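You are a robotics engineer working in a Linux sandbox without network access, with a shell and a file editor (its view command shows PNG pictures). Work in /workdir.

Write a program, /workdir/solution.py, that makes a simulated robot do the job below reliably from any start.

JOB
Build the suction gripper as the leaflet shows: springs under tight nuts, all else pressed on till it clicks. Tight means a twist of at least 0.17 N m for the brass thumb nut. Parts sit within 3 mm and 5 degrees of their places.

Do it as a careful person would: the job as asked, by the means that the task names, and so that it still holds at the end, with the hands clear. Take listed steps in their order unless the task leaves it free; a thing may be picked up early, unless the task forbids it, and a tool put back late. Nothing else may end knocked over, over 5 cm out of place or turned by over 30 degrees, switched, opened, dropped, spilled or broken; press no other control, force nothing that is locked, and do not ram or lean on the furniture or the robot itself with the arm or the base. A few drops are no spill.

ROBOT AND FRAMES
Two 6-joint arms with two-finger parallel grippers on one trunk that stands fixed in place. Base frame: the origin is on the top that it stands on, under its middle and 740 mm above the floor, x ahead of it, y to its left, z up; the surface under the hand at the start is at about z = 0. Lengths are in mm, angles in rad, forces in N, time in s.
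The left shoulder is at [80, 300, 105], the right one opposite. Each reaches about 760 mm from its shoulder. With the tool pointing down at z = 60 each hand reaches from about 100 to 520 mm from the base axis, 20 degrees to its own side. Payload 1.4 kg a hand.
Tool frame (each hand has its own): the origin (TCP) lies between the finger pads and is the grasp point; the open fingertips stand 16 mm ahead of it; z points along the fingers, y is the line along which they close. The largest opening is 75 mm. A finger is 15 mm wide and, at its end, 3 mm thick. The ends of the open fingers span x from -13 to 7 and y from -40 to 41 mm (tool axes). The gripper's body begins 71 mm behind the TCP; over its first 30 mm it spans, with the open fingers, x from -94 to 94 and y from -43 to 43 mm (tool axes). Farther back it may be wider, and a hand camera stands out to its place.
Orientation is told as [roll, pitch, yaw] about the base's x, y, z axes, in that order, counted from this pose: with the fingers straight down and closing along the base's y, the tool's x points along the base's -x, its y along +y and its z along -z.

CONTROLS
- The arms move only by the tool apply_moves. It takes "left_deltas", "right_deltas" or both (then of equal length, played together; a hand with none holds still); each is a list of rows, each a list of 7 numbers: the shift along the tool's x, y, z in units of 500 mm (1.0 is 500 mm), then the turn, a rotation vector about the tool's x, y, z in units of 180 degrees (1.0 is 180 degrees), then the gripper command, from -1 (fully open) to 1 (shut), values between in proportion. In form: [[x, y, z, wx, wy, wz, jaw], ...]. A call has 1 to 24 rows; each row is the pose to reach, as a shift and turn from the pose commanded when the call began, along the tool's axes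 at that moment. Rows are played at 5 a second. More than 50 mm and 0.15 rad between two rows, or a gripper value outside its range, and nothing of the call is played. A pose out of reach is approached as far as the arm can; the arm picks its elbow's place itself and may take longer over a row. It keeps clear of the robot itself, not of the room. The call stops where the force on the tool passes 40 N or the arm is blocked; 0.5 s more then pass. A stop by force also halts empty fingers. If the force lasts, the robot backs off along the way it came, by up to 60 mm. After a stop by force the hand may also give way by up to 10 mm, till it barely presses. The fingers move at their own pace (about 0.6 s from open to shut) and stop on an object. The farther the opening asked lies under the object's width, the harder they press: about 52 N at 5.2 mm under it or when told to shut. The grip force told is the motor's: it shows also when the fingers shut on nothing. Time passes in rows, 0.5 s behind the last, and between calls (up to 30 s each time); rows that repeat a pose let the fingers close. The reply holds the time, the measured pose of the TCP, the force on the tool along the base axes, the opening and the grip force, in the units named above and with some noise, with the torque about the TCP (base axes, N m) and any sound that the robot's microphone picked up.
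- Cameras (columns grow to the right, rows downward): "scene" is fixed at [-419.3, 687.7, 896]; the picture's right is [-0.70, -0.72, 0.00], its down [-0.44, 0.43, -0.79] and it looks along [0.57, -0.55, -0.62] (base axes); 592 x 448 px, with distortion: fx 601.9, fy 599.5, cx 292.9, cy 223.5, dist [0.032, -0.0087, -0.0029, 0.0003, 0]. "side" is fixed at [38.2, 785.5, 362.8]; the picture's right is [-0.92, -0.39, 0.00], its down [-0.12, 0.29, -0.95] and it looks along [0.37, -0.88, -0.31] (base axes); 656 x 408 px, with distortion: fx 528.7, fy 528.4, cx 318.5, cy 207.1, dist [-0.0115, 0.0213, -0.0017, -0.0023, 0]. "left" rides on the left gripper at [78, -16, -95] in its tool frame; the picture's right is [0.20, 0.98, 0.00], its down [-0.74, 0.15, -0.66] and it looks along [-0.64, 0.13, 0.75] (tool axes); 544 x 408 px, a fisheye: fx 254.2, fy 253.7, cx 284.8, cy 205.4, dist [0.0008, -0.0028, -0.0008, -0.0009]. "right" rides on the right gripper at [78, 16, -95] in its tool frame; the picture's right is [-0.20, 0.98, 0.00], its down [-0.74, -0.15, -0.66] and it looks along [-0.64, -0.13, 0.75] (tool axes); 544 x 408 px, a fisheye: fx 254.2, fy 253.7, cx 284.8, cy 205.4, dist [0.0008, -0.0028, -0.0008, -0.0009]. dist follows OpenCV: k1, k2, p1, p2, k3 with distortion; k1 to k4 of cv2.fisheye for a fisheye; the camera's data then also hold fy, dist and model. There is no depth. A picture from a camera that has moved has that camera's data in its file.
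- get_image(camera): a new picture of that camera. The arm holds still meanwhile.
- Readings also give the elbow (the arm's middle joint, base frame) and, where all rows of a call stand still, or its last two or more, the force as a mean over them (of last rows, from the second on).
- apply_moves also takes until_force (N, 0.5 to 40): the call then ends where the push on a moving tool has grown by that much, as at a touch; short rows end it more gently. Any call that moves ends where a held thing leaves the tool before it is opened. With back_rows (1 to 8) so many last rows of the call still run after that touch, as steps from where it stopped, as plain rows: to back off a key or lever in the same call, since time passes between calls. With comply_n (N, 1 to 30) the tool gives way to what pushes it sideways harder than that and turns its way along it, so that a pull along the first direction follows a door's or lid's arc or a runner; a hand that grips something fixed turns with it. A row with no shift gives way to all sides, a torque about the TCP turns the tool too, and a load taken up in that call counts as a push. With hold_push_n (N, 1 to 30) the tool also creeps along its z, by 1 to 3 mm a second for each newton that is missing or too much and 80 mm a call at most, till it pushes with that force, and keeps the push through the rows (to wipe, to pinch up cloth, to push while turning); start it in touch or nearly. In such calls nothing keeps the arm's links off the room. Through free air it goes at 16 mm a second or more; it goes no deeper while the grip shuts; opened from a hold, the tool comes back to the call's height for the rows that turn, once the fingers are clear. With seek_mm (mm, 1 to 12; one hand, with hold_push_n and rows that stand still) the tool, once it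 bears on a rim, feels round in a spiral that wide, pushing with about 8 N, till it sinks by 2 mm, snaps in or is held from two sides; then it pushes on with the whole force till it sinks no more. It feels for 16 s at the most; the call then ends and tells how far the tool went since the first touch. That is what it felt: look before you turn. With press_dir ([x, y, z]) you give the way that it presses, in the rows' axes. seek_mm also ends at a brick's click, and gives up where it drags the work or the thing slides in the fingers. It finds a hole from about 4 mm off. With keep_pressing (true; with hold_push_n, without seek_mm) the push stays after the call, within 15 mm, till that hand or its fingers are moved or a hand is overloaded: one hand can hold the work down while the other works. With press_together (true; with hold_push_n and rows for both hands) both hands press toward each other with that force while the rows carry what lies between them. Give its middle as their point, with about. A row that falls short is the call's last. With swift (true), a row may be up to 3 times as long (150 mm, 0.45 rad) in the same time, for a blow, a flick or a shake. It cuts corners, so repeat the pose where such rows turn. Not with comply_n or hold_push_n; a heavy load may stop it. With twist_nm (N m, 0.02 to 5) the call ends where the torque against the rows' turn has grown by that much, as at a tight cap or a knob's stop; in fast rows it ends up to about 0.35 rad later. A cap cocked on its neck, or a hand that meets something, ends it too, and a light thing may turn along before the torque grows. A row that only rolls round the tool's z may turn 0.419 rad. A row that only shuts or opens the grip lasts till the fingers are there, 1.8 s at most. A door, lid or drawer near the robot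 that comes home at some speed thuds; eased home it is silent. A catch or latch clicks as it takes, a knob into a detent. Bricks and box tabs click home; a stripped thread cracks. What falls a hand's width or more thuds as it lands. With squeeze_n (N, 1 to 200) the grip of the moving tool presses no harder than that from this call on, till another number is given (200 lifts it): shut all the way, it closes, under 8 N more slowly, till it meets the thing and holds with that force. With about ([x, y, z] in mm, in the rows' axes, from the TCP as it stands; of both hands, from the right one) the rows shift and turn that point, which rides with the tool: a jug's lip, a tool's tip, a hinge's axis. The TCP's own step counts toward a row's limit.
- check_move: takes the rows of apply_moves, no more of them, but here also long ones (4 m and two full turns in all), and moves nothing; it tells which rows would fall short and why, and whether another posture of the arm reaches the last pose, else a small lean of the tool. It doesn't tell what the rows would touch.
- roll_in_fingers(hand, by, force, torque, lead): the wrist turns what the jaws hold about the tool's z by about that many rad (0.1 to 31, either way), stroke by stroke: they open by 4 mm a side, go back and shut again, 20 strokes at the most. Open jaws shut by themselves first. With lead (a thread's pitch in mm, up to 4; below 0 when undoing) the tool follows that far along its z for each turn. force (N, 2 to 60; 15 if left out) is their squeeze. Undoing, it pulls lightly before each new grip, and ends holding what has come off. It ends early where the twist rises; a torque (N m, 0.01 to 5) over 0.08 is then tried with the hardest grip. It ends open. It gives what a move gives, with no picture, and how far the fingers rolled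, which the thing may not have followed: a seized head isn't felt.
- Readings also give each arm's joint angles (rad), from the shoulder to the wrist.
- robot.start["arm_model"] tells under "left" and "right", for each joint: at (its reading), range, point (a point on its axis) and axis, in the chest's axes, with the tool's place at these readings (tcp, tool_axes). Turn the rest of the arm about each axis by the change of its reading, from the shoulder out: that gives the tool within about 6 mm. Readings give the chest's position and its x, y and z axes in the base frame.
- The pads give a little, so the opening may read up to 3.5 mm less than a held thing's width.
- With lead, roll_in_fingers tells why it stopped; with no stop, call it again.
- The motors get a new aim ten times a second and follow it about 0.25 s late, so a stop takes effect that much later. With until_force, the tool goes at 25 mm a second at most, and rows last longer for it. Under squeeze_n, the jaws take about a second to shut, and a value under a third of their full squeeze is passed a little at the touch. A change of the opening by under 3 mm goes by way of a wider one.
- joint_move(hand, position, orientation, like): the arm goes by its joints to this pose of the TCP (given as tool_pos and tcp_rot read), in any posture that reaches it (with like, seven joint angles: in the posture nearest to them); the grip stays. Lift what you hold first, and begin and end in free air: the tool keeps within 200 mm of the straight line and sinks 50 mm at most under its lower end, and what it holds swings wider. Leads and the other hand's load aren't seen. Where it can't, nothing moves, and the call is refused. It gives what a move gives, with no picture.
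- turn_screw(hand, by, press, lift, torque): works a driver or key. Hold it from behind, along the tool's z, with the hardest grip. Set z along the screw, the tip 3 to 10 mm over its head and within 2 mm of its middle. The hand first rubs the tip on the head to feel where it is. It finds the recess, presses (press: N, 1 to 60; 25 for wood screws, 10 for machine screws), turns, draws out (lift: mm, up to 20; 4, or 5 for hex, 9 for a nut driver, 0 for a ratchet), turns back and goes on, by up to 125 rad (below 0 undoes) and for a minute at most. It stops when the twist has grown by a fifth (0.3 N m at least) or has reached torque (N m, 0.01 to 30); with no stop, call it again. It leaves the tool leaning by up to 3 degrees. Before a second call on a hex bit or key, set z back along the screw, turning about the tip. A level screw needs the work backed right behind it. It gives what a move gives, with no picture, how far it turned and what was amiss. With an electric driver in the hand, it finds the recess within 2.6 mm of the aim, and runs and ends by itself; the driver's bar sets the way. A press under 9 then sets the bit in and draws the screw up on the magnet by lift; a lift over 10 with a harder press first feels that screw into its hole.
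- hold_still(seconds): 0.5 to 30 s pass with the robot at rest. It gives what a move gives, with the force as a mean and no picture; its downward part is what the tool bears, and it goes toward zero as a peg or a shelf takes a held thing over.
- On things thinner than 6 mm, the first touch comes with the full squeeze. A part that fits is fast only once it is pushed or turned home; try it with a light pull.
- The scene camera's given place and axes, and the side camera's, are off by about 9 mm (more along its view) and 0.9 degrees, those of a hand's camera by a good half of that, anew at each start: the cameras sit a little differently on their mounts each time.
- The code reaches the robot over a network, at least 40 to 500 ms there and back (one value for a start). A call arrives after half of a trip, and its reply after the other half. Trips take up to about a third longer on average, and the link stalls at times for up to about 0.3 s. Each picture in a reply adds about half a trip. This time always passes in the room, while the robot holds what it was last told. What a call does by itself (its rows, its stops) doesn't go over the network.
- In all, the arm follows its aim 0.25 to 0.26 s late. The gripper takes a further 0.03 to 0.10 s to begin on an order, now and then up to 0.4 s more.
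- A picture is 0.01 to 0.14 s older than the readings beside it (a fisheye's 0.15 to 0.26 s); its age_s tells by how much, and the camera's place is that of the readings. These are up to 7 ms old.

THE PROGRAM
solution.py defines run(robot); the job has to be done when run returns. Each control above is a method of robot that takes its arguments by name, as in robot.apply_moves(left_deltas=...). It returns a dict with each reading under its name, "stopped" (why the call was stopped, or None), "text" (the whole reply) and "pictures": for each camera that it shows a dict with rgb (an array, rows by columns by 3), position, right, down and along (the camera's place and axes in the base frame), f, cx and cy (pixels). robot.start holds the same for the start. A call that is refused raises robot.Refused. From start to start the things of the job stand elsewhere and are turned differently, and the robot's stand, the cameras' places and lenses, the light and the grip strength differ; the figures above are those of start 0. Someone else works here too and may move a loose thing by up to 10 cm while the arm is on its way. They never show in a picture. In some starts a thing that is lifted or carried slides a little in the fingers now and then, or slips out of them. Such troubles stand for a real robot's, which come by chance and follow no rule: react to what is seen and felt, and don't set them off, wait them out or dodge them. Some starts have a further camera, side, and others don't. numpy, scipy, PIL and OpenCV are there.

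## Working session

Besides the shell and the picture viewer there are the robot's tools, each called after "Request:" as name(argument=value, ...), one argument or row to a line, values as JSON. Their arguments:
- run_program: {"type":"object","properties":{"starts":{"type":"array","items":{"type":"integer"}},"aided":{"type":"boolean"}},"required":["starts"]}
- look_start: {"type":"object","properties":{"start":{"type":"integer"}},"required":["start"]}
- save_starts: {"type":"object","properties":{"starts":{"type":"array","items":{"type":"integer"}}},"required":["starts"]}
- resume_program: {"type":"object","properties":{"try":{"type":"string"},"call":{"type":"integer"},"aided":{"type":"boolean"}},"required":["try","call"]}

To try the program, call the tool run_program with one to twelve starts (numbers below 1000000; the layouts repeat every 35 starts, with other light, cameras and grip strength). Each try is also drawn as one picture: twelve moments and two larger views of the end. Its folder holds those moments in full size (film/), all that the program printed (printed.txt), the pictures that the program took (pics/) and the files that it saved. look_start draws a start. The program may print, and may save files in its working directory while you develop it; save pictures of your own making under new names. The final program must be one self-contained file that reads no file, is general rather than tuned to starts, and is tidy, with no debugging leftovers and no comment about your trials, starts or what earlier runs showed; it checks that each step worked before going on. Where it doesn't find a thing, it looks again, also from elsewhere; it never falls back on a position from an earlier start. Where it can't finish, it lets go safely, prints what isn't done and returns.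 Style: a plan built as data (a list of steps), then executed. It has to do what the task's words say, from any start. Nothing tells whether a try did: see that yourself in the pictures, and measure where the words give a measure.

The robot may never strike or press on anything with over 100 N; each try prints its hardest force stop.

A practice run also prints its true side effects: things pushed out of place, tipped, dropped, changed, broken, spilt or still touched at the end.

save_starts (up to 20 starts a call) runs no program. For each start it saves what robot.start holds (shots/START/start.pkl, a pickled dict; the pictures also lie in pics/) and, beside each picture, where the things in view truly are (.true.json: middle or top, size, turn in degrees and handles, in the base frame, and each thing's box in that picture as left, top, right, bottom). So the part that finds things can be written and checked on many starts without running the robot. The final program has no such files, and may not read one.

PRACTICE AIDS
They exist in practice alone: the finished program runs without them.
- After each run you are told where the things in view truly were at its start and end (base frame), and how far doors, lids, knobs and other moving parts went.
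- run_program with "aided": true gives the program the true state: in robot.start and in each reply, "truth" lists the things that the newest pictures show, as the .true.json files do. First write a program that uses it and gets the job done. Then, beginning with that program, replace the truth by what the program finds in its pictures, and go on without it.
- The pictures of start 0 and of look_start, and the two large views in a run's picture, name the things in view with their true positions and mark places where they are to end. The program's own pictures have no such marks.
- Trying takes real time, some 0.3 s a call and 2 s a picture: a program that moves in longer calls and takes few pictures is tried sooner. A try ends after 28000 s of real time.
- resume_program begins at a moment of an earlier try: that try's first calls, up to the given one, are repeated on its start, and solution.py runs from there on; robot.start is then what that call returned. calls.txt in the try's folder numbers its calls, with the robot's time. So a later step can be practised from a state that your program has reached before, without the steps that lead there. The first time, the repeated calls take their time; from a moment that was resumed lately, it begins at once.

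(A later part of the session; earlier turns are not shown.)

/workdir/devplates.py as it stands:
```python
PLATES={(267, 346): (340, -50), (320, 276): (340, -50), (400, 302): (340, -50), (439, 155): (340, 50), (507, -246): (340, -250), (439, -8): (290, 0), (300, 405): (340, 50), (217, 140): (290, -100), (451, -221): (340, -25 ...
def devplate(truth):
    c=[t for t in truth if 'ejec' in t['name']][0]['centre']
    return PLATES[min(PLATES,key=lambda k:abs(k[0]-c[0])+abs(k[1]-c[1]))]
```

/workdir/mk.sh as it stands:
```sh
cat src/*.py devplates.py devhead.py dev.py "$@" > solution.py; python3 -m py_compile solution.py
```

```bash
cd /workdir && cat src/f_plan.py
```

```text
# ---------------------------------------------------------------- choosing grasps

@dataclass(frozen=True)
class Step:
    """One part of the leaflet: what goes where on the plate, over a pin how long, and how it is made fast."""
    kind: Kind
    seat: tuple
    pin: float
    fastening: str

    def __str__(self):
        return f"{self.kind.name} at ({self.seat[0]}, {self.seat[1]}) on the plate"


@dataclass
class Carry:
    """A way to take a part from where it is to a goal."""
    cost: float
    arm: Arm
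    part: Part
    grasp: tuple      # the tool's pose
    opening: float
    goal: tuple       # the part's pose
    final: bool


LEAN_BACK, LEAN_AHEAD = -0.68, 0.7    # beyond these, fingers or camera meet the table before the fingertips do


def pinch_pose(kind, p, yaw, lean, forward_by=0.0):
    """The tool's pose that holds a part standing at p."""
    R = attitude(yaw, lean)
    return p + (kind.pinch + 4 * abs(np.sin(lean))) * UP - R @ (forward_by - 1.5, 0, FINGER_END), R


def tipping_pose(part, yaw, lean):
    """The tool's pose that holds a fallen part at its middle."""
    R = attitude(yaw, lean)
    beyond = np.clip((part.middle[2] - part.level - 1 - 6 * abs(np.sin(lean))) / np.cos(lean), 0, 8)
    return part.middle - R[:, 2] * (FINGER_END - beyond), R


def bearing(vector):
    return np.arctan2(vector[1], vector[0])


class Planner:
    LEANS = (0.1, 0.0, 0.2, 0.3, -0.15, 0.4, -0.3, 0.5, -0.45, 0.6, 0.7, 0.8)
    TIPPING_LEANS = (LEAN_AHEAD, LEAN_BACK, 0.55, -0.55, 0.3, -0.3, 0.0)
    SPINS = sorted(np.linspace(-2.2, 2.2, 23), key=abs)
    RELAY_COST = 2.5

    def __init__(self, bench, arms):
        self.bench, self.arms = bench, arms
        self.failed = []    # tool poses that did not work out

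    def cost(self, arm, pose, opening, posts, rise):
        """How awkward it is to come straight down to a pose from rise above it."""
        if joint_room(inverse(pose, arm.side)) < -0.15:
            return np.inf
        q = arm.joints(pose, 1)
        room = min(joint_room(q), joint_room(arm.joints(raised(pose, rise), 1)))
        if room < 0.05:
            return np.inf
        points = hand_points(opening, arm.side) @ pose[1].T + pose[0]
        clear = min(self.bench.gaps(points, posts).min(), body_room(q, arm.side, opening) + 4, points[60:, 2].min(),
                    self.bench.gaps(wrist_motor(q, arm.side), posts).min() - MOTOR_RADIUS)
        if clear < 1.5:
            return np.inf
        tried = sum(norm(p - pose[0]) < 25 and norm(turn_of(R.T @ pose[1])) < 0.3 for p, R in self.failed)
        return (max(10 - clear, 0) ** 2 / 12 + 5 * max(0.15 - room, 0) + 5 * tried ** 2
                + max(10 - self.bench.leaflet_gaps(points).min(), 0) / 5
                + max(distance(arm.side, pose[0]) - 420, 0) / 200 + 4 * max(0.8 - q[2], 0))

    def holds(self, arm, kind, pose, lean, posts, rise, spare):
        """The best way to hold a standing part, for each of its widths: width -> (cost, yaw, tool pose, opening)."""
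        p, R = pose
        ahead = heading(arm.side, p)
        if kind is EJECTOR:
            ways = [(wrap(bearing(R[:, 0]) + k * np.pi / 2 - ahead), 50 if k % 2 else kind.width) for k in range(4)]
        else:
            ways = [(spin, kind.width) for spin in self.SPINS]
        best = {}
        for spin, width in ways:
            for penalty, extra, forward_by in ((0, spare, 0), (0.8, 11, 0), (1.3, 11, 4)):
                penalty += 0.15 * spin ** 2 + 0.5 * (width > kind.width)
                if penalty < best.get(width, (np.inf,))[0]:
                    tool, opening = pinch_pose(kind, p, ahead + spin, lean, forward_by), min(width + extra, FULL_GAP)
                    cost = penalty + self.cost(arm, tool, opening, posts, rise)
                    if cost < best.get(width, (np.inf,))[0]:
                        best[width] = cost, ahead + spin, tool, opening
        return best

    def carry(self, arm, part, goal, rise, final, limit):
        """The best way for an arm to take a standing part to a goal, if one costs less than limit."""
        if max(distance(arm.side, part.pose[0]), distance(arm.side, goal[0])) > 720:
            return None
        posts, best = self.bench.posts(part), None
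        for lean in self.LEANS:
            leaning = (10 if final else 5) * (lean - 0.1) ** 2
            if leaning >= limit:
                continue
            puts = self.holds(arm, part.kind, goal, lean, posts, rise, 14)
            takes = puts and self.holds(arm, part.kind, part.pose, lean, posts, part.kind.height, 20)
            for width in puts.keys() & takes.keys():
                (take, yaw, grasp, opening), (put, new_yaw, _, _) = takes[width], puts[width]
                cost = leaning + take + put + 3 * (final and width > part.kind.width)
                if cost < limit:
                    turned = goal[0], rz(new_yaw - yaw) @ part.pose[1]
                    limit, best = cost, Carry(cost, arm, part, grasp, opening, turned, final)
        return best

    def free_spots(self, part, sides):
        """Places on the table near a part, with room around them, that suit the given arms; the best first."""
        spots = np.array(list(product(range(130, 500, 15), range(-480, 481, 15), (0,))), float)
        room = np.minimum(self.bench.gaps(spots, self.bench.posts(part)), self.bench.leaflet_gaps(spots) - 40)
        cost = np.maximum((75 if part.upright else 110) - room, 0) ** 2 + norm(spots - part.middle, axis=1)
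        for side in sides:
            far = norm((spots - shoulder(side))[:, :2], axis=1)
            cost += 0.2 * np.maximum(far - 380, 0) ** 2 + np.maximum(250 - far, 0) ** 2
        chosen = []
        for spot in spots[np.argsort(cost)[:150]]:
            if all(norm(spot - other) > 50 for other in chosen):
                chosen.append(spot)
        return chosen[:5]

    def relay(self, arm, part, taker, limit):
        """The best way to set a part down where the taker can pick it up easily."""
        for spot in self.free_spots(part, {arm.side, taker.side}):
            way = self.carry(arm, part, (spot, rz(heading(taker.side, spot))), part.kind.height, False, limit)
            if way:
                return way
        return None

    def refuge(self, arm, part, grip, R):
        """The easiest pose in which to leave a held part on the table, with a given attitude but any turn."""
        posts = self.bench.posts(part)
        poses = [resting(part.kind, spot, rz(yaw) @ R)
                 for spot, yaw in product(self.free_spots(part, {arm.side}), np.arange(12) * np.pi / 6)]
        return min(poses, key=lambda pose: self.cost(arm, chain(pose, invert(grip)), FULL_GAP, posts, 25))

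    def takes(self, arm, part, posts):
        """Ways to take hold of a fallen part: cost, tool pose, opening."""
        first = bearing(part.pose[1][:, 2]) if part.turnable else heading(arm.side, part.middle)
        for quarter, skew, lean in product(range(4), (0, 0.4, -0.4), self.TIPPING_LEANS):
            grasp = tipping_pose(part, first + quarter * np.pi / 2 + skew, lean)
            span = round(np.ptp(np.vstack(part.kind.solids) @ part.pose[1].T @ grasp[1][:, 1]))
            for penalty, opening in ((0, min(span + 18, FULL_GAP)), (1.5, min(span + 9, FULL_GAP))):
                cost = penalty + 12 * abs(skew) * part.turnable + self.cost(arm, grasp, opening, posts, 25)
                if cost < np.inf:
                    yield cost, grasp, opening

    def landings(self, arm, kind, grip, spots):
        """Poses in which a held part can be left, the nearer to upright the better: cost, pose."""
        for lean in self.TIPPING_LEANS:
            R = attitude(0, lean) @ grip[1]
            tilt = np.arccos(np.clip(R[2, 2], -1, 1))
            quarters = round(tilt / (np.pi / 2))
            rocking = abs(tilt - quarters * np.pi / 2)
            for spot, spin in product(spots if rocking < 0.36 else (), (1.3, -1.3, 0.8, -0.8, 1.7, -1.7, 0.0)):
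                yield 12 * (quarters + rocking), resting(kind, spot, rz(heading(arm.side, spot) + spin) @ R)

    def prospect(self, arm, part, posts):
        """How awkward it will be to take a part from a pose in such a way that it can be stood up."""
        if part.upright:
            return 0.0
        along = bearing(part.pose[1][:, 2])
        grasps = tipping_pose(part, along, LEAN_BACK), tipping_pose(part, along + np.pi, LEAN_AHEAD)
        return min(20, *(self.cost(arm, grasp, part.kind.width + 25, posts, 25) for grasp in grasps))

    def righting(self, arm, part, limit):
        """The best way for an arm to bring a fallen part nearer to standing, if one costs less than limit."""
        posts, spots, best = self.bench.posts(part), self.free_spots(part, {arm.side}), None
        for take, grasp, opening in sorted(self.takes(arm, part, posts), key=lambda way: way[0]):
            grip = centred(chain(invert(grasp), part.pose), part.kind)[0]
            for put, goal in self.landings(arm, part.kind, grip, spots):
                cost = take + put
                if cost < limit:
                    cost += self.cost(arm, chain(goal, invert(grip)), opening, posts, 25) / 2
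                if cost < limit:
                    cost += self.prospect(arm, Part(part.kind, goal), posts)
                if cost < limit:
                    limit, best = cost, Carry(cost, arm, part, grasp, opening, goal, False)
        return best

    def best(self, step, parts):
        """The best carry for one of some parts: to the seat, by way of the table if that is much easier, or upright."""
        seat, best = self.bench.calibration.on_plate(step.seat), None
        taker = min(self.arms, key=lambda arm: distance(arm.side, seat[0]))
        standing = [part for part in parts if part.upright]
        for arm, part in product(self.arms, standing):
            best = self.carry(arm, part, seat, step.pin + 14, True, best.cost if best else np.inf) or best
        for arm, part in product(self.arms, standing):
            extra = self.RELAY_COST * (1 + 3 * part.relays)
            if not best or best.cost > extra:
                way = self.relay(arm, part, taker, best.cost - extra if best else np.inf)
                if way:
                    best, way.cost = way, way.cost + extra
        for arm, part in product(self.arms, [] if best else parts):
            if not part.upright:
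                best = self.righting(arm, part, best.cost if best else np.inf) or best
        return best

    def choose(self, step):
        """The next carry for a step. Parts that have fallen over or onto the plate go first."""
        parts = self.bench.loose(step.kind)
        strays = [part for part in parts if part.level or not part.upright]
        carry = self.best(step, strays) or self.best(step, [part for part in parts if part not in strays])
        if not carry:
            for part in parts:
                self.bench.forget(part)
            raise Trouble(f"no {step.kind.name} within reach")
        return carry

    def stroke(self, nut):
        """The arm and the tool poses for the longest clockwise stroke round a nut on its stud."""
        posts, p, ways = self.bench.posts(nut), nut.pose[0], []
        for arm, lean in product(self.arms, (0.2, 0.1, 0.3)):
            poses = [pinch_pose(NUT, p, heading(arm.side, p) + spin, lean) for spin in np.linspace(1.8, -1.8, 11)]
            costs = [self.cost(arm, pose, NUT.width + 20, posts, 0) for pose in poses]
            for first, last in product(range(11), repeat=2):
                if last > first + 1:
                    ways.append((last - first - max(costs[first:last + 1]) - abs(lean - 0.2), arm, poses[first:last + 1]))
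        worth, arm, poses = max(ways, key=lambda way: way[0])
        if worth == -np.inf:
            raise Trouble("no arm can turn the nut")
        return arm, poses

    def top_press(self, part):
        """The arm, tool pose and opening to press on a part's top. On the ejector the fingers straddle the silencer."""
        opening, height = {EJECTOR: (34, EJECTOR_TOP - PLATE_TOP), CUP: (22, 32)}.get(part.kind, (0, part.kind.height))
        posts = self.bench.posts(*[other for other in self.bench.parts if other.seat and other.seat[:2] == part.seat[:2]])
        turns, ways = (np.pi / 2, -np.pi / 2) if part.kind is EJECTOR else np.arange(12) * np.pi / 6, []
        for arm, yaw, lean in product(self.arms, turns, (0.0, 0.2, -0.2, 0.35)):
            R = attitude(bearing(part.pose[1][:, 0]) + yaw, lean)
            pose = part.pose[0] + height * UP - FINGER_END * R[:, 2], R
            ways.append((self.cost(arm, pose, opening, posts, 30) + abs(lean), arm, pose))
        cost, arm, pose = min(ways, key=lambda way: way[0])
        if cost == np.inf:
            raise Trouble(f"no arm can press on the {part.kind.name}")
        return arm, pose, opening


def likeliest_offset(misses):
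    """Where a hole most likely is, given the offsets at which it was not."""
    grid = np.mgrid[-5:5.1:0.25, -5:5.1:0.25].reshape(2, -1).T
    odds = np.exp(-(grid ** 2).sum(1) / (2 * 1.1 ** 2)) + 0.03 * np.exp(-(grid ** 2).sum(1) / (2 * 2.5 ** 2))
    for miss in misses:
        odds *= 1 - 0.95 * np.exp(-((grid - miss) ** 2).sum(1) / (2 * 0.9 ** 2))
    return grid[cv2.GaussianBlur(odds.reshape(41, 41), (0, 0), 3).argmax()]


def leaflet_steps(bench):
    """The leaflet as a list. Of like seats, those far from the parts come first, while there is most choice."""
    def each(kind, places, height, pin, fastening):
        parts = [part.middle for part in bench.loose(kind)]
        steps = [Step(kind, (*at, height), pin, fastening) for at in places]
        return sorted(steps, key=lambda s: -sum(abs(p[1] - bench.calibration.on_plate(s.seat)[0][1]) for p in parts))

    return (each(CAP, PORTS, PLATE_TOP, PORT.height, "click")
            + each(EJECTOR, [KEY_AT], PLATE_TOP, KEY.height, "click")
            + each(SILENCER, [KEY_AT], EJECTOR_TOP, PORT.height, "click")
            + each(PROBE, [PEG_AT], PLATE_TOP, PEG.height, "click")
            + each(SPRING, STUDS, PLATE_TOP, STUD_TOP - PLATE_TOP, "slide")
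            + each(NUT, STUDS, SPRING_TOP, STUD_TOP - SPRING_TOP, "screw")
            + each(CUP, STUDS, STUD_TOP - TIP.height, TIP.height, "click"))
```

```bash
cd /workdir && cat src/g_work.py
```

```text
# ---------------------------------------------------------------- where to look from

# Heading towards the middle of the bench, distance from the arm's base, height.
SURVEY = ((-0.15, 380, 180), (0.45, 380, 180), (1.0, 380, 180), (1.15, 190, 175), (0.1, 190, 175),
          (-0.95, 190, 175), (-0.7, 380, 180))
FAR_SURVEY = ((-0.9, 445, 165), (-0.4, 445, 165), (0.1, 445, 165), (0.6, 445, 165), (1.0, 445, 165),
              (1.35, 230, 175, 1.2), (-1.5, 250, 175))
PARKED = (-0.7, 250, 175)
# Forward and sideways of the plate's middle, height, spin.
OVER_PLATE = ((-10, 30, 165, -1.2), (20, -40, 165, -0.4), (-60, 30, 165, 0), (30, 20, 165, 0.4), (-10, -30, 165, 1.2))
BESIDE_PLATE = ((0, -125), (85, -55), (85, 55), (0, 125), (-85, 55), (-85, -55))


def lookout(side, inward, far, height, spin_inward=0.0):
    outward = rz(-side * inward)
    return shoulder(side) * (1, 1, 0) + outward @ (far, 0, height), outward @ attitude(-side * spin_inward, 0)


def overlook(side, target, ahead, aside, height, spin):
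    """A pose over a place, as far as the arm reaches."""
    p = target + rz(heading(side, target)) @ (ahead, aside, 0)
    return lookout(side, -side * heading(side, p), np.clip(distance(side, p), 180, 460), height, -side * spin)


def circle(side, target, bench):
    """Poses that show a place from several sides, each as low as there is room for."""
    for spin in (-1.6, -0.8, 0, 0.8, 1.6):
        for height in (85, 110, 135, 155, 175):
            p, R = overlook(side, target, -40 * np.cos(spin), -40 * np.sin(spin), height, spin)
            points = hand_points(FULL_GAP, side) @ R.T + p
            if min(bench.gaps(points, bench.posts()).min() - 18, bench.leaflet_gaps(points).min()) > 0:
                yield p, R
                break


# ---------------------------------------------------------------- the work

class Builder:
    ATTEMPTS = 14
    DIP = 1.3    # a part that sinks this far may have found its pin

    def __init__(self, robot):
        self.calibration = Calibration({1: read_mount(robot.start, "left"), -1: read_mount(robot.start, "right")})
        self.bench = Bench(self.calibration)
        self.sounds = Counter()
        self.arms = [Arm(robot, side, self.calibration, self.sounds) for side in (1, -1)]
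        self.planner = Planner(self.bench, self.arms)
        self.arm = None     # the one at work
        self.held = None    # the part in its fingers
        self.grip = None    # that part's pose in the tool's frame
        self.goal = None    # the pose that it is being taken to
        self.snaps = 0      # how many clicks were heard before it was brought to its pin

    # ------------------------------------------------------------ moving

    def use(self, arm):
        """Changes arms. The one that has waited may have lost its aim when the other was stopped."""
        if self.arm is not arm:
            if self.arm:
                self.travel(lookout(self.arm.side, *PARKED))
            if arm:
                arm.regain()
            self.arm = arm

    def safe_height(self):
        return max(self.bench.top + (46 if self.held else 30), 145)

    def travel(self, pose):
        self.arm.travel(pose, self.safe_height())

    def rise(self):
        self.arm.glide(raised(self.arm.pose, max(self.safe_height() - self.arm.pose[0][2], 0)), 15)

    # ------------------------------------------------------------ looking

    def take_in(self, view):
        """Places a picture's camera, correcting the calibration by the fittings in view."""
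        view.prepare(self.calibration.mount(view.side))
        view.camera = self.calibration.camera(view)
        screens = [(self.held.kind.solids, chain(self.arm.pose, self.grip))] if self.held else []
        self.calibration.observe(view.behind(screens), self.bench.fittings())
        view.camera = self.calibration.camera(view)
        return view

    def look(self):
        return self.take_in(self.arm.look())

    def pictures(self, arm, poses):
        """Takes a picture from each of some poses, or from as near to it as the arm gets."""
        self.use(arm)
        for pose in poses:
            arm.opening = FULL_GAP
            with suppress(Stopped):
                self.travel(pose)
            yield arm.look()

    def look_from(self, arm, poses):
        return [self.take_in(view) for view in self.pictures(arm, poses)]

    def over_plate(self, arm):
        return [overlook(arm.side, self.calibration.on_plate((0, 0, 0))[0], *place) for place in OVER_PLATE]

    def survey(self):
        """Finds the cameras' mounts, the plate, the arms' errors and the loose parts."""
        views = []
        for arm in self.arms:
            own = list(self.pictures(arm, [lookout(arm.side, *place) for place in SURVEY]))
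            self.calibration.set_mount(arm.side, *fit_mount(own, self.calibration.mounts[arm.side]))
            views += own
        self.find_plate(views)
        for view in views:
            self.take_in(view)
        for arm in reversed(self.arms):
            views += self.look_from(arm, self.over_plate(arm))
        for view in views:
            view.camera = self.calibration.camera(view)
        self.bench.update(views)

    def find_plate(self, views):
        for far, inward, arm in product((300, 400), (0.7, 0.2, 1.0, 0.45), self.arms):
            guesses = []
            for view in views:
                view.prepare(self.calibration.mount(view.side))
                view.camera = self.calibration.camera(view)
                guesses += self.bench.guess_plate(view)
            agreeing, place = max(guesses, key=lambda guess: guess[0], default=(0, None))
            if agreeing >= 5:
                self.calibration.x[:3] = place
                return
            views = list(self.pictures(arm, [lookout(arm.side, inward, far, 165)]))
        raise Trouble("the gripper plate was not found")

    def round_about(self, place):
        """The arm and the poses to see a place from several sides."""
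        arm = min(self.arms, key=lambda arm: distance(arm.side, place) - 60 * (arm is self.arm))
        return arm, circle(arm.side, place, self.bench)

    def tours(self):
        """Arms and their poses that between them show the whole table, beginning under the hand."""
        arms = sorted(self.arms, key=lambda arm: arm is not self.arm)
        yield self.round_about(self.arm.pose[0])
        for arm in arms:
            yield arm, [lookout(arm.side, *place) for place in SURVEY]
        for arm in reversed(arms):
            yield arm, self.over_plate(arm)
        for arm in arms:
            yield arm, [lookout(arm.side, *place) for place in FAR_SURVEY]
        for at in BESIDE_PLATE:
            yield self.round_about(self.calibration.on_plate((*at, 0))[0])

    def confirm(self, kind):
        """Takes a closer look at the parts of a kind that have only been glimpsed. Returns how many are loose."""
        for look_again in (True, True, True, False):
            for glimpsed in [part for part in self.bench.loose(kind) if not part.sure]:
                self.bench.forget(glimpsed)
                if look_again:
                    self.bench.update(self.look_from(*self.round_about(glimpsed.middle)))
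                    for part in self.bench.loose(kind):
                        part.sure |= norm((part.middle - glimpsed.middle)[:2]) < 50
        return len(self.bench.loose(kind))

    def search(self, kind):
        """Looks round for a part of a kind that has just gone missing, or for any if none is known."""
        bench = self.bench
        wanted = 1 + (kind in bench.mislaid) * sum(part.sure for part in bench.loose(kind))
        for _ in range(2):
            for arm, poses in self.tours():
                if self.confirm(kind) >= wanted or kind not in bench.missing():
                    break
                bench.update(self.look_from(arm, poses))
            if self.confirm(kind):
                bench.mislaid.discard(kind)
                return
            bench.upset.setdefault(kind, UP)
        raise Trouble(f"no {kind.name} was found")

    def is_seen(self, part, views):
        """Whether one of some pictures shows a part at its pose."""
        for view in views:
            fit = view.behind(self.bench.in_front(part, view)).spot(part.kind, part.pose, 8)[1]
            if fit.visible > 0.4 and fit.support > 0.45:
                return True
        return False

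    def all_round(self, part):
        """Pictures of a part, from here and then, as far as they are asked for, from other sides."""
        yield self.look()
        for view in self.pictures(self.arm, circle(self.arm.side, part.middle, self.bench)):
            yield self.take_in(view)

    # ------------------------------------------------------------ picking up and setting down

    def approach(self, carry):
        """Brings the open fingers round a part, correcting its place by two looks on the way."""
        arm, part = carry.arm, carry.part
        grasp = chain(invert(part.pose), carry.grasp)
        self.use(arm)
        arm.opening = carry.opening
        self.travel(raised(carry.grasp, 58))
        self.bench.update([self.look()])
        if part not in self.bench.parts:
            raise Trouble(f"the {part.kind.name} is no longer where it was")
        if self.planner.cost(arm, chain(part.pose, grasp), carry.opening, self.bench.posts(part), 0) == np.inf:
            raise Trouble(f"there is less room round the {part.kind.name} than it seemed")
        fingertips = carry.grasp[0] + FINGER_END * carry.grasp[1][:, 2]
        arm.settle(raised(chain(part.pose, grasp), part.top - fingertips[2] + 7), 2.5)
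        view = self.look().behind(self.bench.screens(part.level))
        pose, fit = locate(view.up_close(), part, 12)
        if fit.visible > 0.5 and fit.support < 0.35 and locate(view, part, 12)[1].support < 0.5:
            self.bench.forget(part)
            raise Trouble(f"the {part.kind.name} does not show between the fingers")
        if fit.support > 0.45:
            part.pose = pose
        arm.settle(chain(part.pose, grasp), 1.8, 6)

    def pick(self, carry):
        arm, part = carry.arm, carry.part
        self.planner.failed.append(carry.grasp)
        self.approach(carry)
        arm.set_opening(0, 5, squeeze_n=part.kind.squeeze)
        grip, width = centred(chain(invert(arm.pose), part.pose), part.kind)
        if not width - 7 < arm.gap < width + (3 if carry.final else 11):
            self.bench.lose(part, part.pose[1][:, 2])
            self.bench.mirages += [part.middle] * (arm.gap < 3)
            raise Trouble(f"the fingers closed to {arm.gap} mm on the {part.kind.name}")
        self.planner.failed.pop()
        self.held, self.grip, self.goal = part, grip, carry.goal
        self.grip = first_grip(self.look().behind(self.bench.screens(part.level)).up_close(), part.kind, grip)
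        p, R = arm.pose
        arm.glide((p + 30 * UP + self.bench.off_plate(part), R), 10)

    def check_held(self):
        if self.arm.gap < EMPTY_GAP:
            raise Trouble(f"the {self.held.kind.name} has slipped out of the fingers")

    def check_grip(self, slight=0.1):
        """Checks that the part is still between the fingers, and where."""
        self.check_held()
        self.grip = later_grip(self.look().up_close(), self.held.kind, self.grip, slight)

    def release(self, width=0):
        """Relaxes the arm and opens the fingers, if they are shut, round what they hold or a given width."""
        arm, self.held = self.arm, None
        if arm.opening == 0:
            with suppress(Stopped):
                arm.play([arm.q])
            arm.set_opening(min(max(arm.gap, width) + 15, FULL_GAP))

    def landing(self):
        """The tool's pose that rests the held part at its goal, as nearly so as the hand can lean."""
        kind, (p, R) = self.held.kind, self.goal
        place = (*(p + R[:, 2] * kind.height / 2)[:2], p[2] + (np.vstack(kind.solids) @ R[2]).min())
        tool = R @ self.grip[1].T
        lean = np.arctan2(-tool[2, 0], -tool[2, 2])
        tool = tool @ ry(lean - np.clip(lean, LEAN_BACK, max(Planner.LEANS)))
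        return chain(resting(kind, np.array(place), tool @ self.grip[1]), invert(self.grip))

    def set_down(self):
        part = self.held
        self.travel(raised(self.landing(), 25))
        self.check_grip()
        self.arm.glide(raised(self.landing(), -3), 6)
        self.release()
        self.bench.upset[part.kind] = self.goal[1][:, 2]
        if not part.upright:
            self.bench.forget(part)
        part.pose, part.seen_from = self.goal, Part.seen_from
        part.relays += 1

    # ------------------------------------------------------------ putting parts on

    def holding(self, height, offset=(0, 0)):
        """The tool's pose that has the held part at some height over its goal."""
        return chain((self.goal[0] + (*offset, height), self.goal[1]), invert(self.grip))

    def off(self):
        """Where the held part is, counted from its goal."""
        return chain(self.arm.pose, self.grip)[0] - self.goal[0]

    def take_aim(self, step, slight):
        """Looks at the held part over its pin. Returns by how much that changes where it is thought to be."""
        before, attitude_before = self.off(), self.grip[1]
        self.check_grip(slight)
        self.goal = self.calibration.on_plate(step.seat)[0], self.goal[1]
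        pinch = chain(invert(self.grip), (FINGER_END * UP, UPRIGHT))[0][2]
        if abs(pinch - step.kind.pinch - 1) > 6.5 or norm(turn_of(attitude_before.T @ self.grip[1])) > 0.05:
            raise Trouble(f"the {step.kind.name} has shifted in the fingers")
        return (self.off() - before)[:2]

    def push(self, first, last, wiggle=0.0):
        """Presses the held part down with a growing force, wiggling it to help it over an edge."""
        off = self.off()
        q = self.arm.joints(self.holding(off[2] - 1, off[:2]))
        forces = [wiggle * np.sin(k * np.pi / 3) * rz(self.arm.reply["t"] + 0.26 * k)[:, 0] - force * UP
                  for k, force in enumerate(np.linspace(first, last, 13 if wiggle else 3))]
        self.arm.play([q + self.arm.strain(q, self.grip[0], force) for force in forces + forces[-1:] * 2])
        self.check_held()

    def has_sunk(self, landed, depth):
        """Whether the held part has gone down by some depth since it landed, and not by sliding off its pin."""
        off = self.off()
        astray = norm((off - landed)[:2]) > 2.8 and norm(off[:2]) > 3.5
        return off[2] < landed[2] - depth and not astray

    def press(self, step, landed):
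        """Presses the held part on, the harder the farther it sinks. Tells whether it has clicked."""
        for depth, forces in ((self.DIP, (9, 15)), (2.5, (10, 18, 3.0)), (6.0, (18, 26))):
            if self.sounds["snap"] == self.snaps and self.has_sunk(landed, depth):
                self.push(*forces)
        return self.sounds["snap"] > self.snaps

    def lower(self, step, landed):
        """Slides the held part down its stud, past the shoulder under the tip. Tells whether it is on."""
        past = TIP.height + 3.5
        for depth in (self.DIP, 4, 5, 5):
            if self.has_sunk(landed, depth) and not self.has_sunk(landed, past):
                self.push(3, 9, 3.5)
        is_on = self.has_sunk(landed, 5)
        if self.has_sunk(landed, past):
            self.arm.glide(self.holding(THREAD_LENGTH if step.kind is NUT else 2, self.off()[:2]), 7)
        return is_on

    def dab(self, step, go_on):
        """Dabs the held part around the top of its pin until go_on, which takes it from there, succeeds."""
        arm, rests, bias, doubtful = self.arm, [], np.zeros(2), False
        self.travel(self.holding(step.pin + 16))
        for count in range(26):
            if count % 6 == 0 or doubtful:
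                if count:
                    arm.glide(self.holding(step.pin + 16, self.off()[:2]), 8)
                change = self.take_aim(step, 0.1 if count > 5 else 0.2)
                rests = [rest + (*change, 0) for rest in rests]
            # Where it has rested lower than elsewhere, it may have been in the hole's mouth.
            top = max([step.pin] + [rest[2] for rest in rests])
            offset = likeliest_offset([rest[:2] for rest in rests if rest[2] > top - self.DIP])
            arm.follow([arm.joints(self.holding(top + height, offset - bias)) for height in (7, 7, 4, 1.5, -1)])
            landed = np.r_[self.off()[:2], top]
            bias += 0.3 * (landed[:2] - offset)
            self.push(3, 9, 2.2)
            if go_on(step, landed):
                return
            height = self.off()[2]
            rests.append(landed if height < top - self.DIP else np.r_[landed[:2], height])
            doubtful = height < top - 4
        raise Trouble(f"the {step.kind.name} did not go over its pin")

    def put_on(self, step):
        """Leaves the held part on its pin. One that slips out right over it may be on, too."""
        part, self.snaps = self.held, self.sounds["snap"]
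        try:
            self.dab(step, self.press if step.fastening == "click" else self.lower)
        except Trouble:
            if self.sounds["snap"] == self.snaps and (self.arm.gap > EMPTY_GAP or norm(self.off()[:2]) > 5):
                raise
        part.pose, part.seat = self.goal, step.seat
        self.release()

    # ------------------------------------------------------------ making parts fast

    def check_spring(self, spring):
        """Makes sure that a spring has slid down. One that is perched on its stud is to be taken again."""
        perched = Part(SPRING, raised(spring.pose, STUD_TOP - TIP.height - PLATE_TOP))
        for view in self.all_round(spring):
            if self.is_seen(spring, [view]):
                return
            if self.is_seen(perched, [view]):
                self.bench.parts.append(perched)
                break
        self.bench.lose(spring)
        raise Trouble("the spring is not down on its stud")

    def bears_twist(self, pose, margin):
        """Grips a nut afresh and twists it. Tells whether it is tight, with a margin for the wrist's friction."""
        arm = self.arm
        self.release(NUT.width + 5)
        arm.settle(pose, 1.5)
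        arm.set_opening(0, 5, squeeze_n=50)
        q = arm.q
        for twist in (0.75, 1.0, 1.25, 1.5):
            arm.play([q + arm.strain(q, PAD, 0 * UP, twist)] * 3)
            if arm.twist > TIGHT + margin:
                return arm.gap > NUT.width - 7
        return False

    def screw(self, nut):
        """Turns a nut down, stroke by stroke, until it is tight."""
        arm, poses = self.planner.stroke(nut)
        self.use(arm)
        arm.opening = NUT.width + 20
        self.travel(raised(poses[0], 30))
        self.look()
        arm.glide(poses[0], 10)
        stroke = np.array([arm.joints(pose) for pose in poses])
        whole_turn, margin = 2 * np.pi * THREAD_LENGTH / THREAD_PITCH, 0.14
        for _ in range(int(2 * whole_turn / abs(stroke[0, 5] - stroke[-1, 5]))):
            try:
                arm.opening = 0
                arm.follow([*[arm.q] * 3, *stroke[1:]], 3, -2 * UP, swift=True, squeeze_n=32, twist_nm=TIGHT)
                stiff = arm.twist > TIGHT or arm.gap < EMPTY_GAP
            except Stopped:
                stiff = True
            if stiff and self.bears_twist(poses[len(poses) // 2], margin):
                self.release()
                return
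            # Weak fingers slip on a tight nut before they reach the full margin.
            margin = max(margin - 0.02, 0.07) if stiff else 0.14
            if arm.gap < EMPTY_GAP:
                self.bench.lose(nut)
                raise Trouble("the nut is not on its stud")
            arm.opening = NUT.width + 20
            arm.follow([arm.q, arm.q, *stroke[norm(stroke - arm.q, axis=1).argmin()::-1]], 1, swift=True)
        raise Trouble("the nut did not come tight")

    def press_home(self, part):
        arm, pose, opening = self.planner.top_press(part)
        self.use(arm)
        self.travel(raised(pose, 50))
        if not self.is_seen(part, self.all_round(part)):
            self.bench.lose(part)
            raise Trouble(f"the {part.kind.name} has come off")
        arm.opening = opening
        self.travel(raised(pose, 25))
        arm.settle(raised(pose, 14), 1.5)
        arm.glide(pose, 5)
        arm.play([arm.q + arm.strain(arm.q, PAD, -force * UP) for force in (8, 14, 20, 24, 24, 24)])
        self.rise()

    def check_clicks(self, near):
        """Every pressed part must have clicked once more than it has popped. If not, presses on one after another."""
        pressed = [part for part in self.bench.parts if part.seat and part.kind not in (SPRING, NUT)]
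        suspects = sorted(pressed, key=lambda part: (norm(np.subtract(part.seat, near)[:2]), part.seat[2]))
        while self.sounds["snap"] - self.sounds["pop"] < len(pressed):
            if not suspects:
                raise Trouble("a pressed part has not clicked home")
            self.press_home(suspects.pop(0))

    # ------------------------------------------------------------ working off the plan

    def fetch(self, step):
        """Takes a part to a step's seat, or to where it can be taken there from."""
        carry = self.planner.choose(step)
        self.pick(carry)
        if carry.final:
            self.put_on(step)
        else:
            self.set_down()
        self.rise()

    def make_fast(self, step, part):
        if step.fastening == "slide":
            self.check_spring(part)
        if step.fastening == "screw":
            self.screw(part)
            self.rise()
        self.check_clicks(step.seat)
        part.fast = True

    def recover(self):
        """Gets the hand free and clear after trouble."""
        part = self.held
        for _ in range(3):
            if self.held and self.arm.gap > EMPTY_GAP:
                self.goal = self.planner.refuge(self.arm, part, self.grip, self.goal[1])
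                with suppress(Trouble):
                    self.set_down()
        if part:
            self.bench.lose(part, 0 * UP if self.held else self.goal[1][:, 2])
        for action in (self.release, self.rise):
            with suppress(Trouble):
                action()

    def undone(self, steps):
        return [step for step in steps if not (self.bench.at(step.seat) and self.bench.at(step.seat).fast)]

    def work_off(self, steps):
        """Always works on the first step that is not done, and gives up on one that has had its attempts."""
        attempts = Counter()
        while self.undone(steps):
            step = self.undone(steps)[0]
            attempts[step] += 1
            if attempts[step] > self.ATTEMPTS:
                raise Trouble(f"the {step} would not go on")
            part = self.bench.at(step.seat)
            if not part:
                self.search(step.kind)
            try:
                if part:
                    self.make_fast(step, part)
                else:
                    self.fetch(step)
            except Trouble as trouble:
                print(f"Trying again, as {trouble}.")
                self.recover()


def run(robot):
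    builder = Builder(robot)
    steps = leaflet_steps(builder.bench)
    try:
        builder.survey()
        steps = leaflet_steps(builder.bench)
        builder.work_off(steps)
        print("The gripper is built.")
    except Trouble as trouble:
        print(f"Giving up, as {trouble}.")
        for step in builder.undone(steps):
            print(f"Not done: the {step}.")
    with suppress(Trouble):
        builder.use(None)
```

```bash
cd /workdir && sh mk.sh m1.py && cat m1.py && cat devhead.py
```

```text
WATCH=4200
main=job
import signal, time, pickle, sys, traceback
np.set_printoptions(precision=2,suppress=True,linewidth=220)
OUT=None
def say(*a):
    global OUT
    if OUT is None: OUT=open('out.txt','w')
    print(*a,file=OUT,flush=True)
class Watchdog(BaseException): pass
def _alarm(*a): raise Watchdog()
def watchdog(n):
    try: signal.signal(signal.SIGALRM,_alarm); signal.alarm(n)
    except Exception as e: say('no watchdog',e)
_read=Arm.read
def _r(s,r):
    _read(s,r)
    s.extra=[l for l in r['text'].split('\n') if not l.startswith(('t:','left_','right_','chest','left joints','right joints'))]
Arm.read=_r
def show(s,tag=''):
    r=s.reply
    say('  ',tag,s.name[0],r['t'],'p',s.pose[0].round(1),'lag',((s.aim-s.q)*1000).round().astype(int),'F',s.force,'M',r[s.name+'_moment'],'gap',s.gap,r[s.name+'_finger_force'],r['stopped'] or '',s.extra or '')
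_play=Arm.play
MOVES=[]
def _p(s,aims,**o):
    _play(s,aims,**o); show(s,sys._getframe(1).f_code.co_name[:6]+str(len(aims))); MOVES.append(dict(side=s.side,aim=s.aim,q=s.q,F=s.force,M=s.reply[s.name+'_moment'],gap=s.gap,fr=s.friction.copy(),t=s.reply['t']))
Arm.play=_p
_regain=Arm.regain
def _rg(s,*a):
    show(s,'before regain'); _regain(s,*a); show(s,'regain')
Arm.regain=_rg
```

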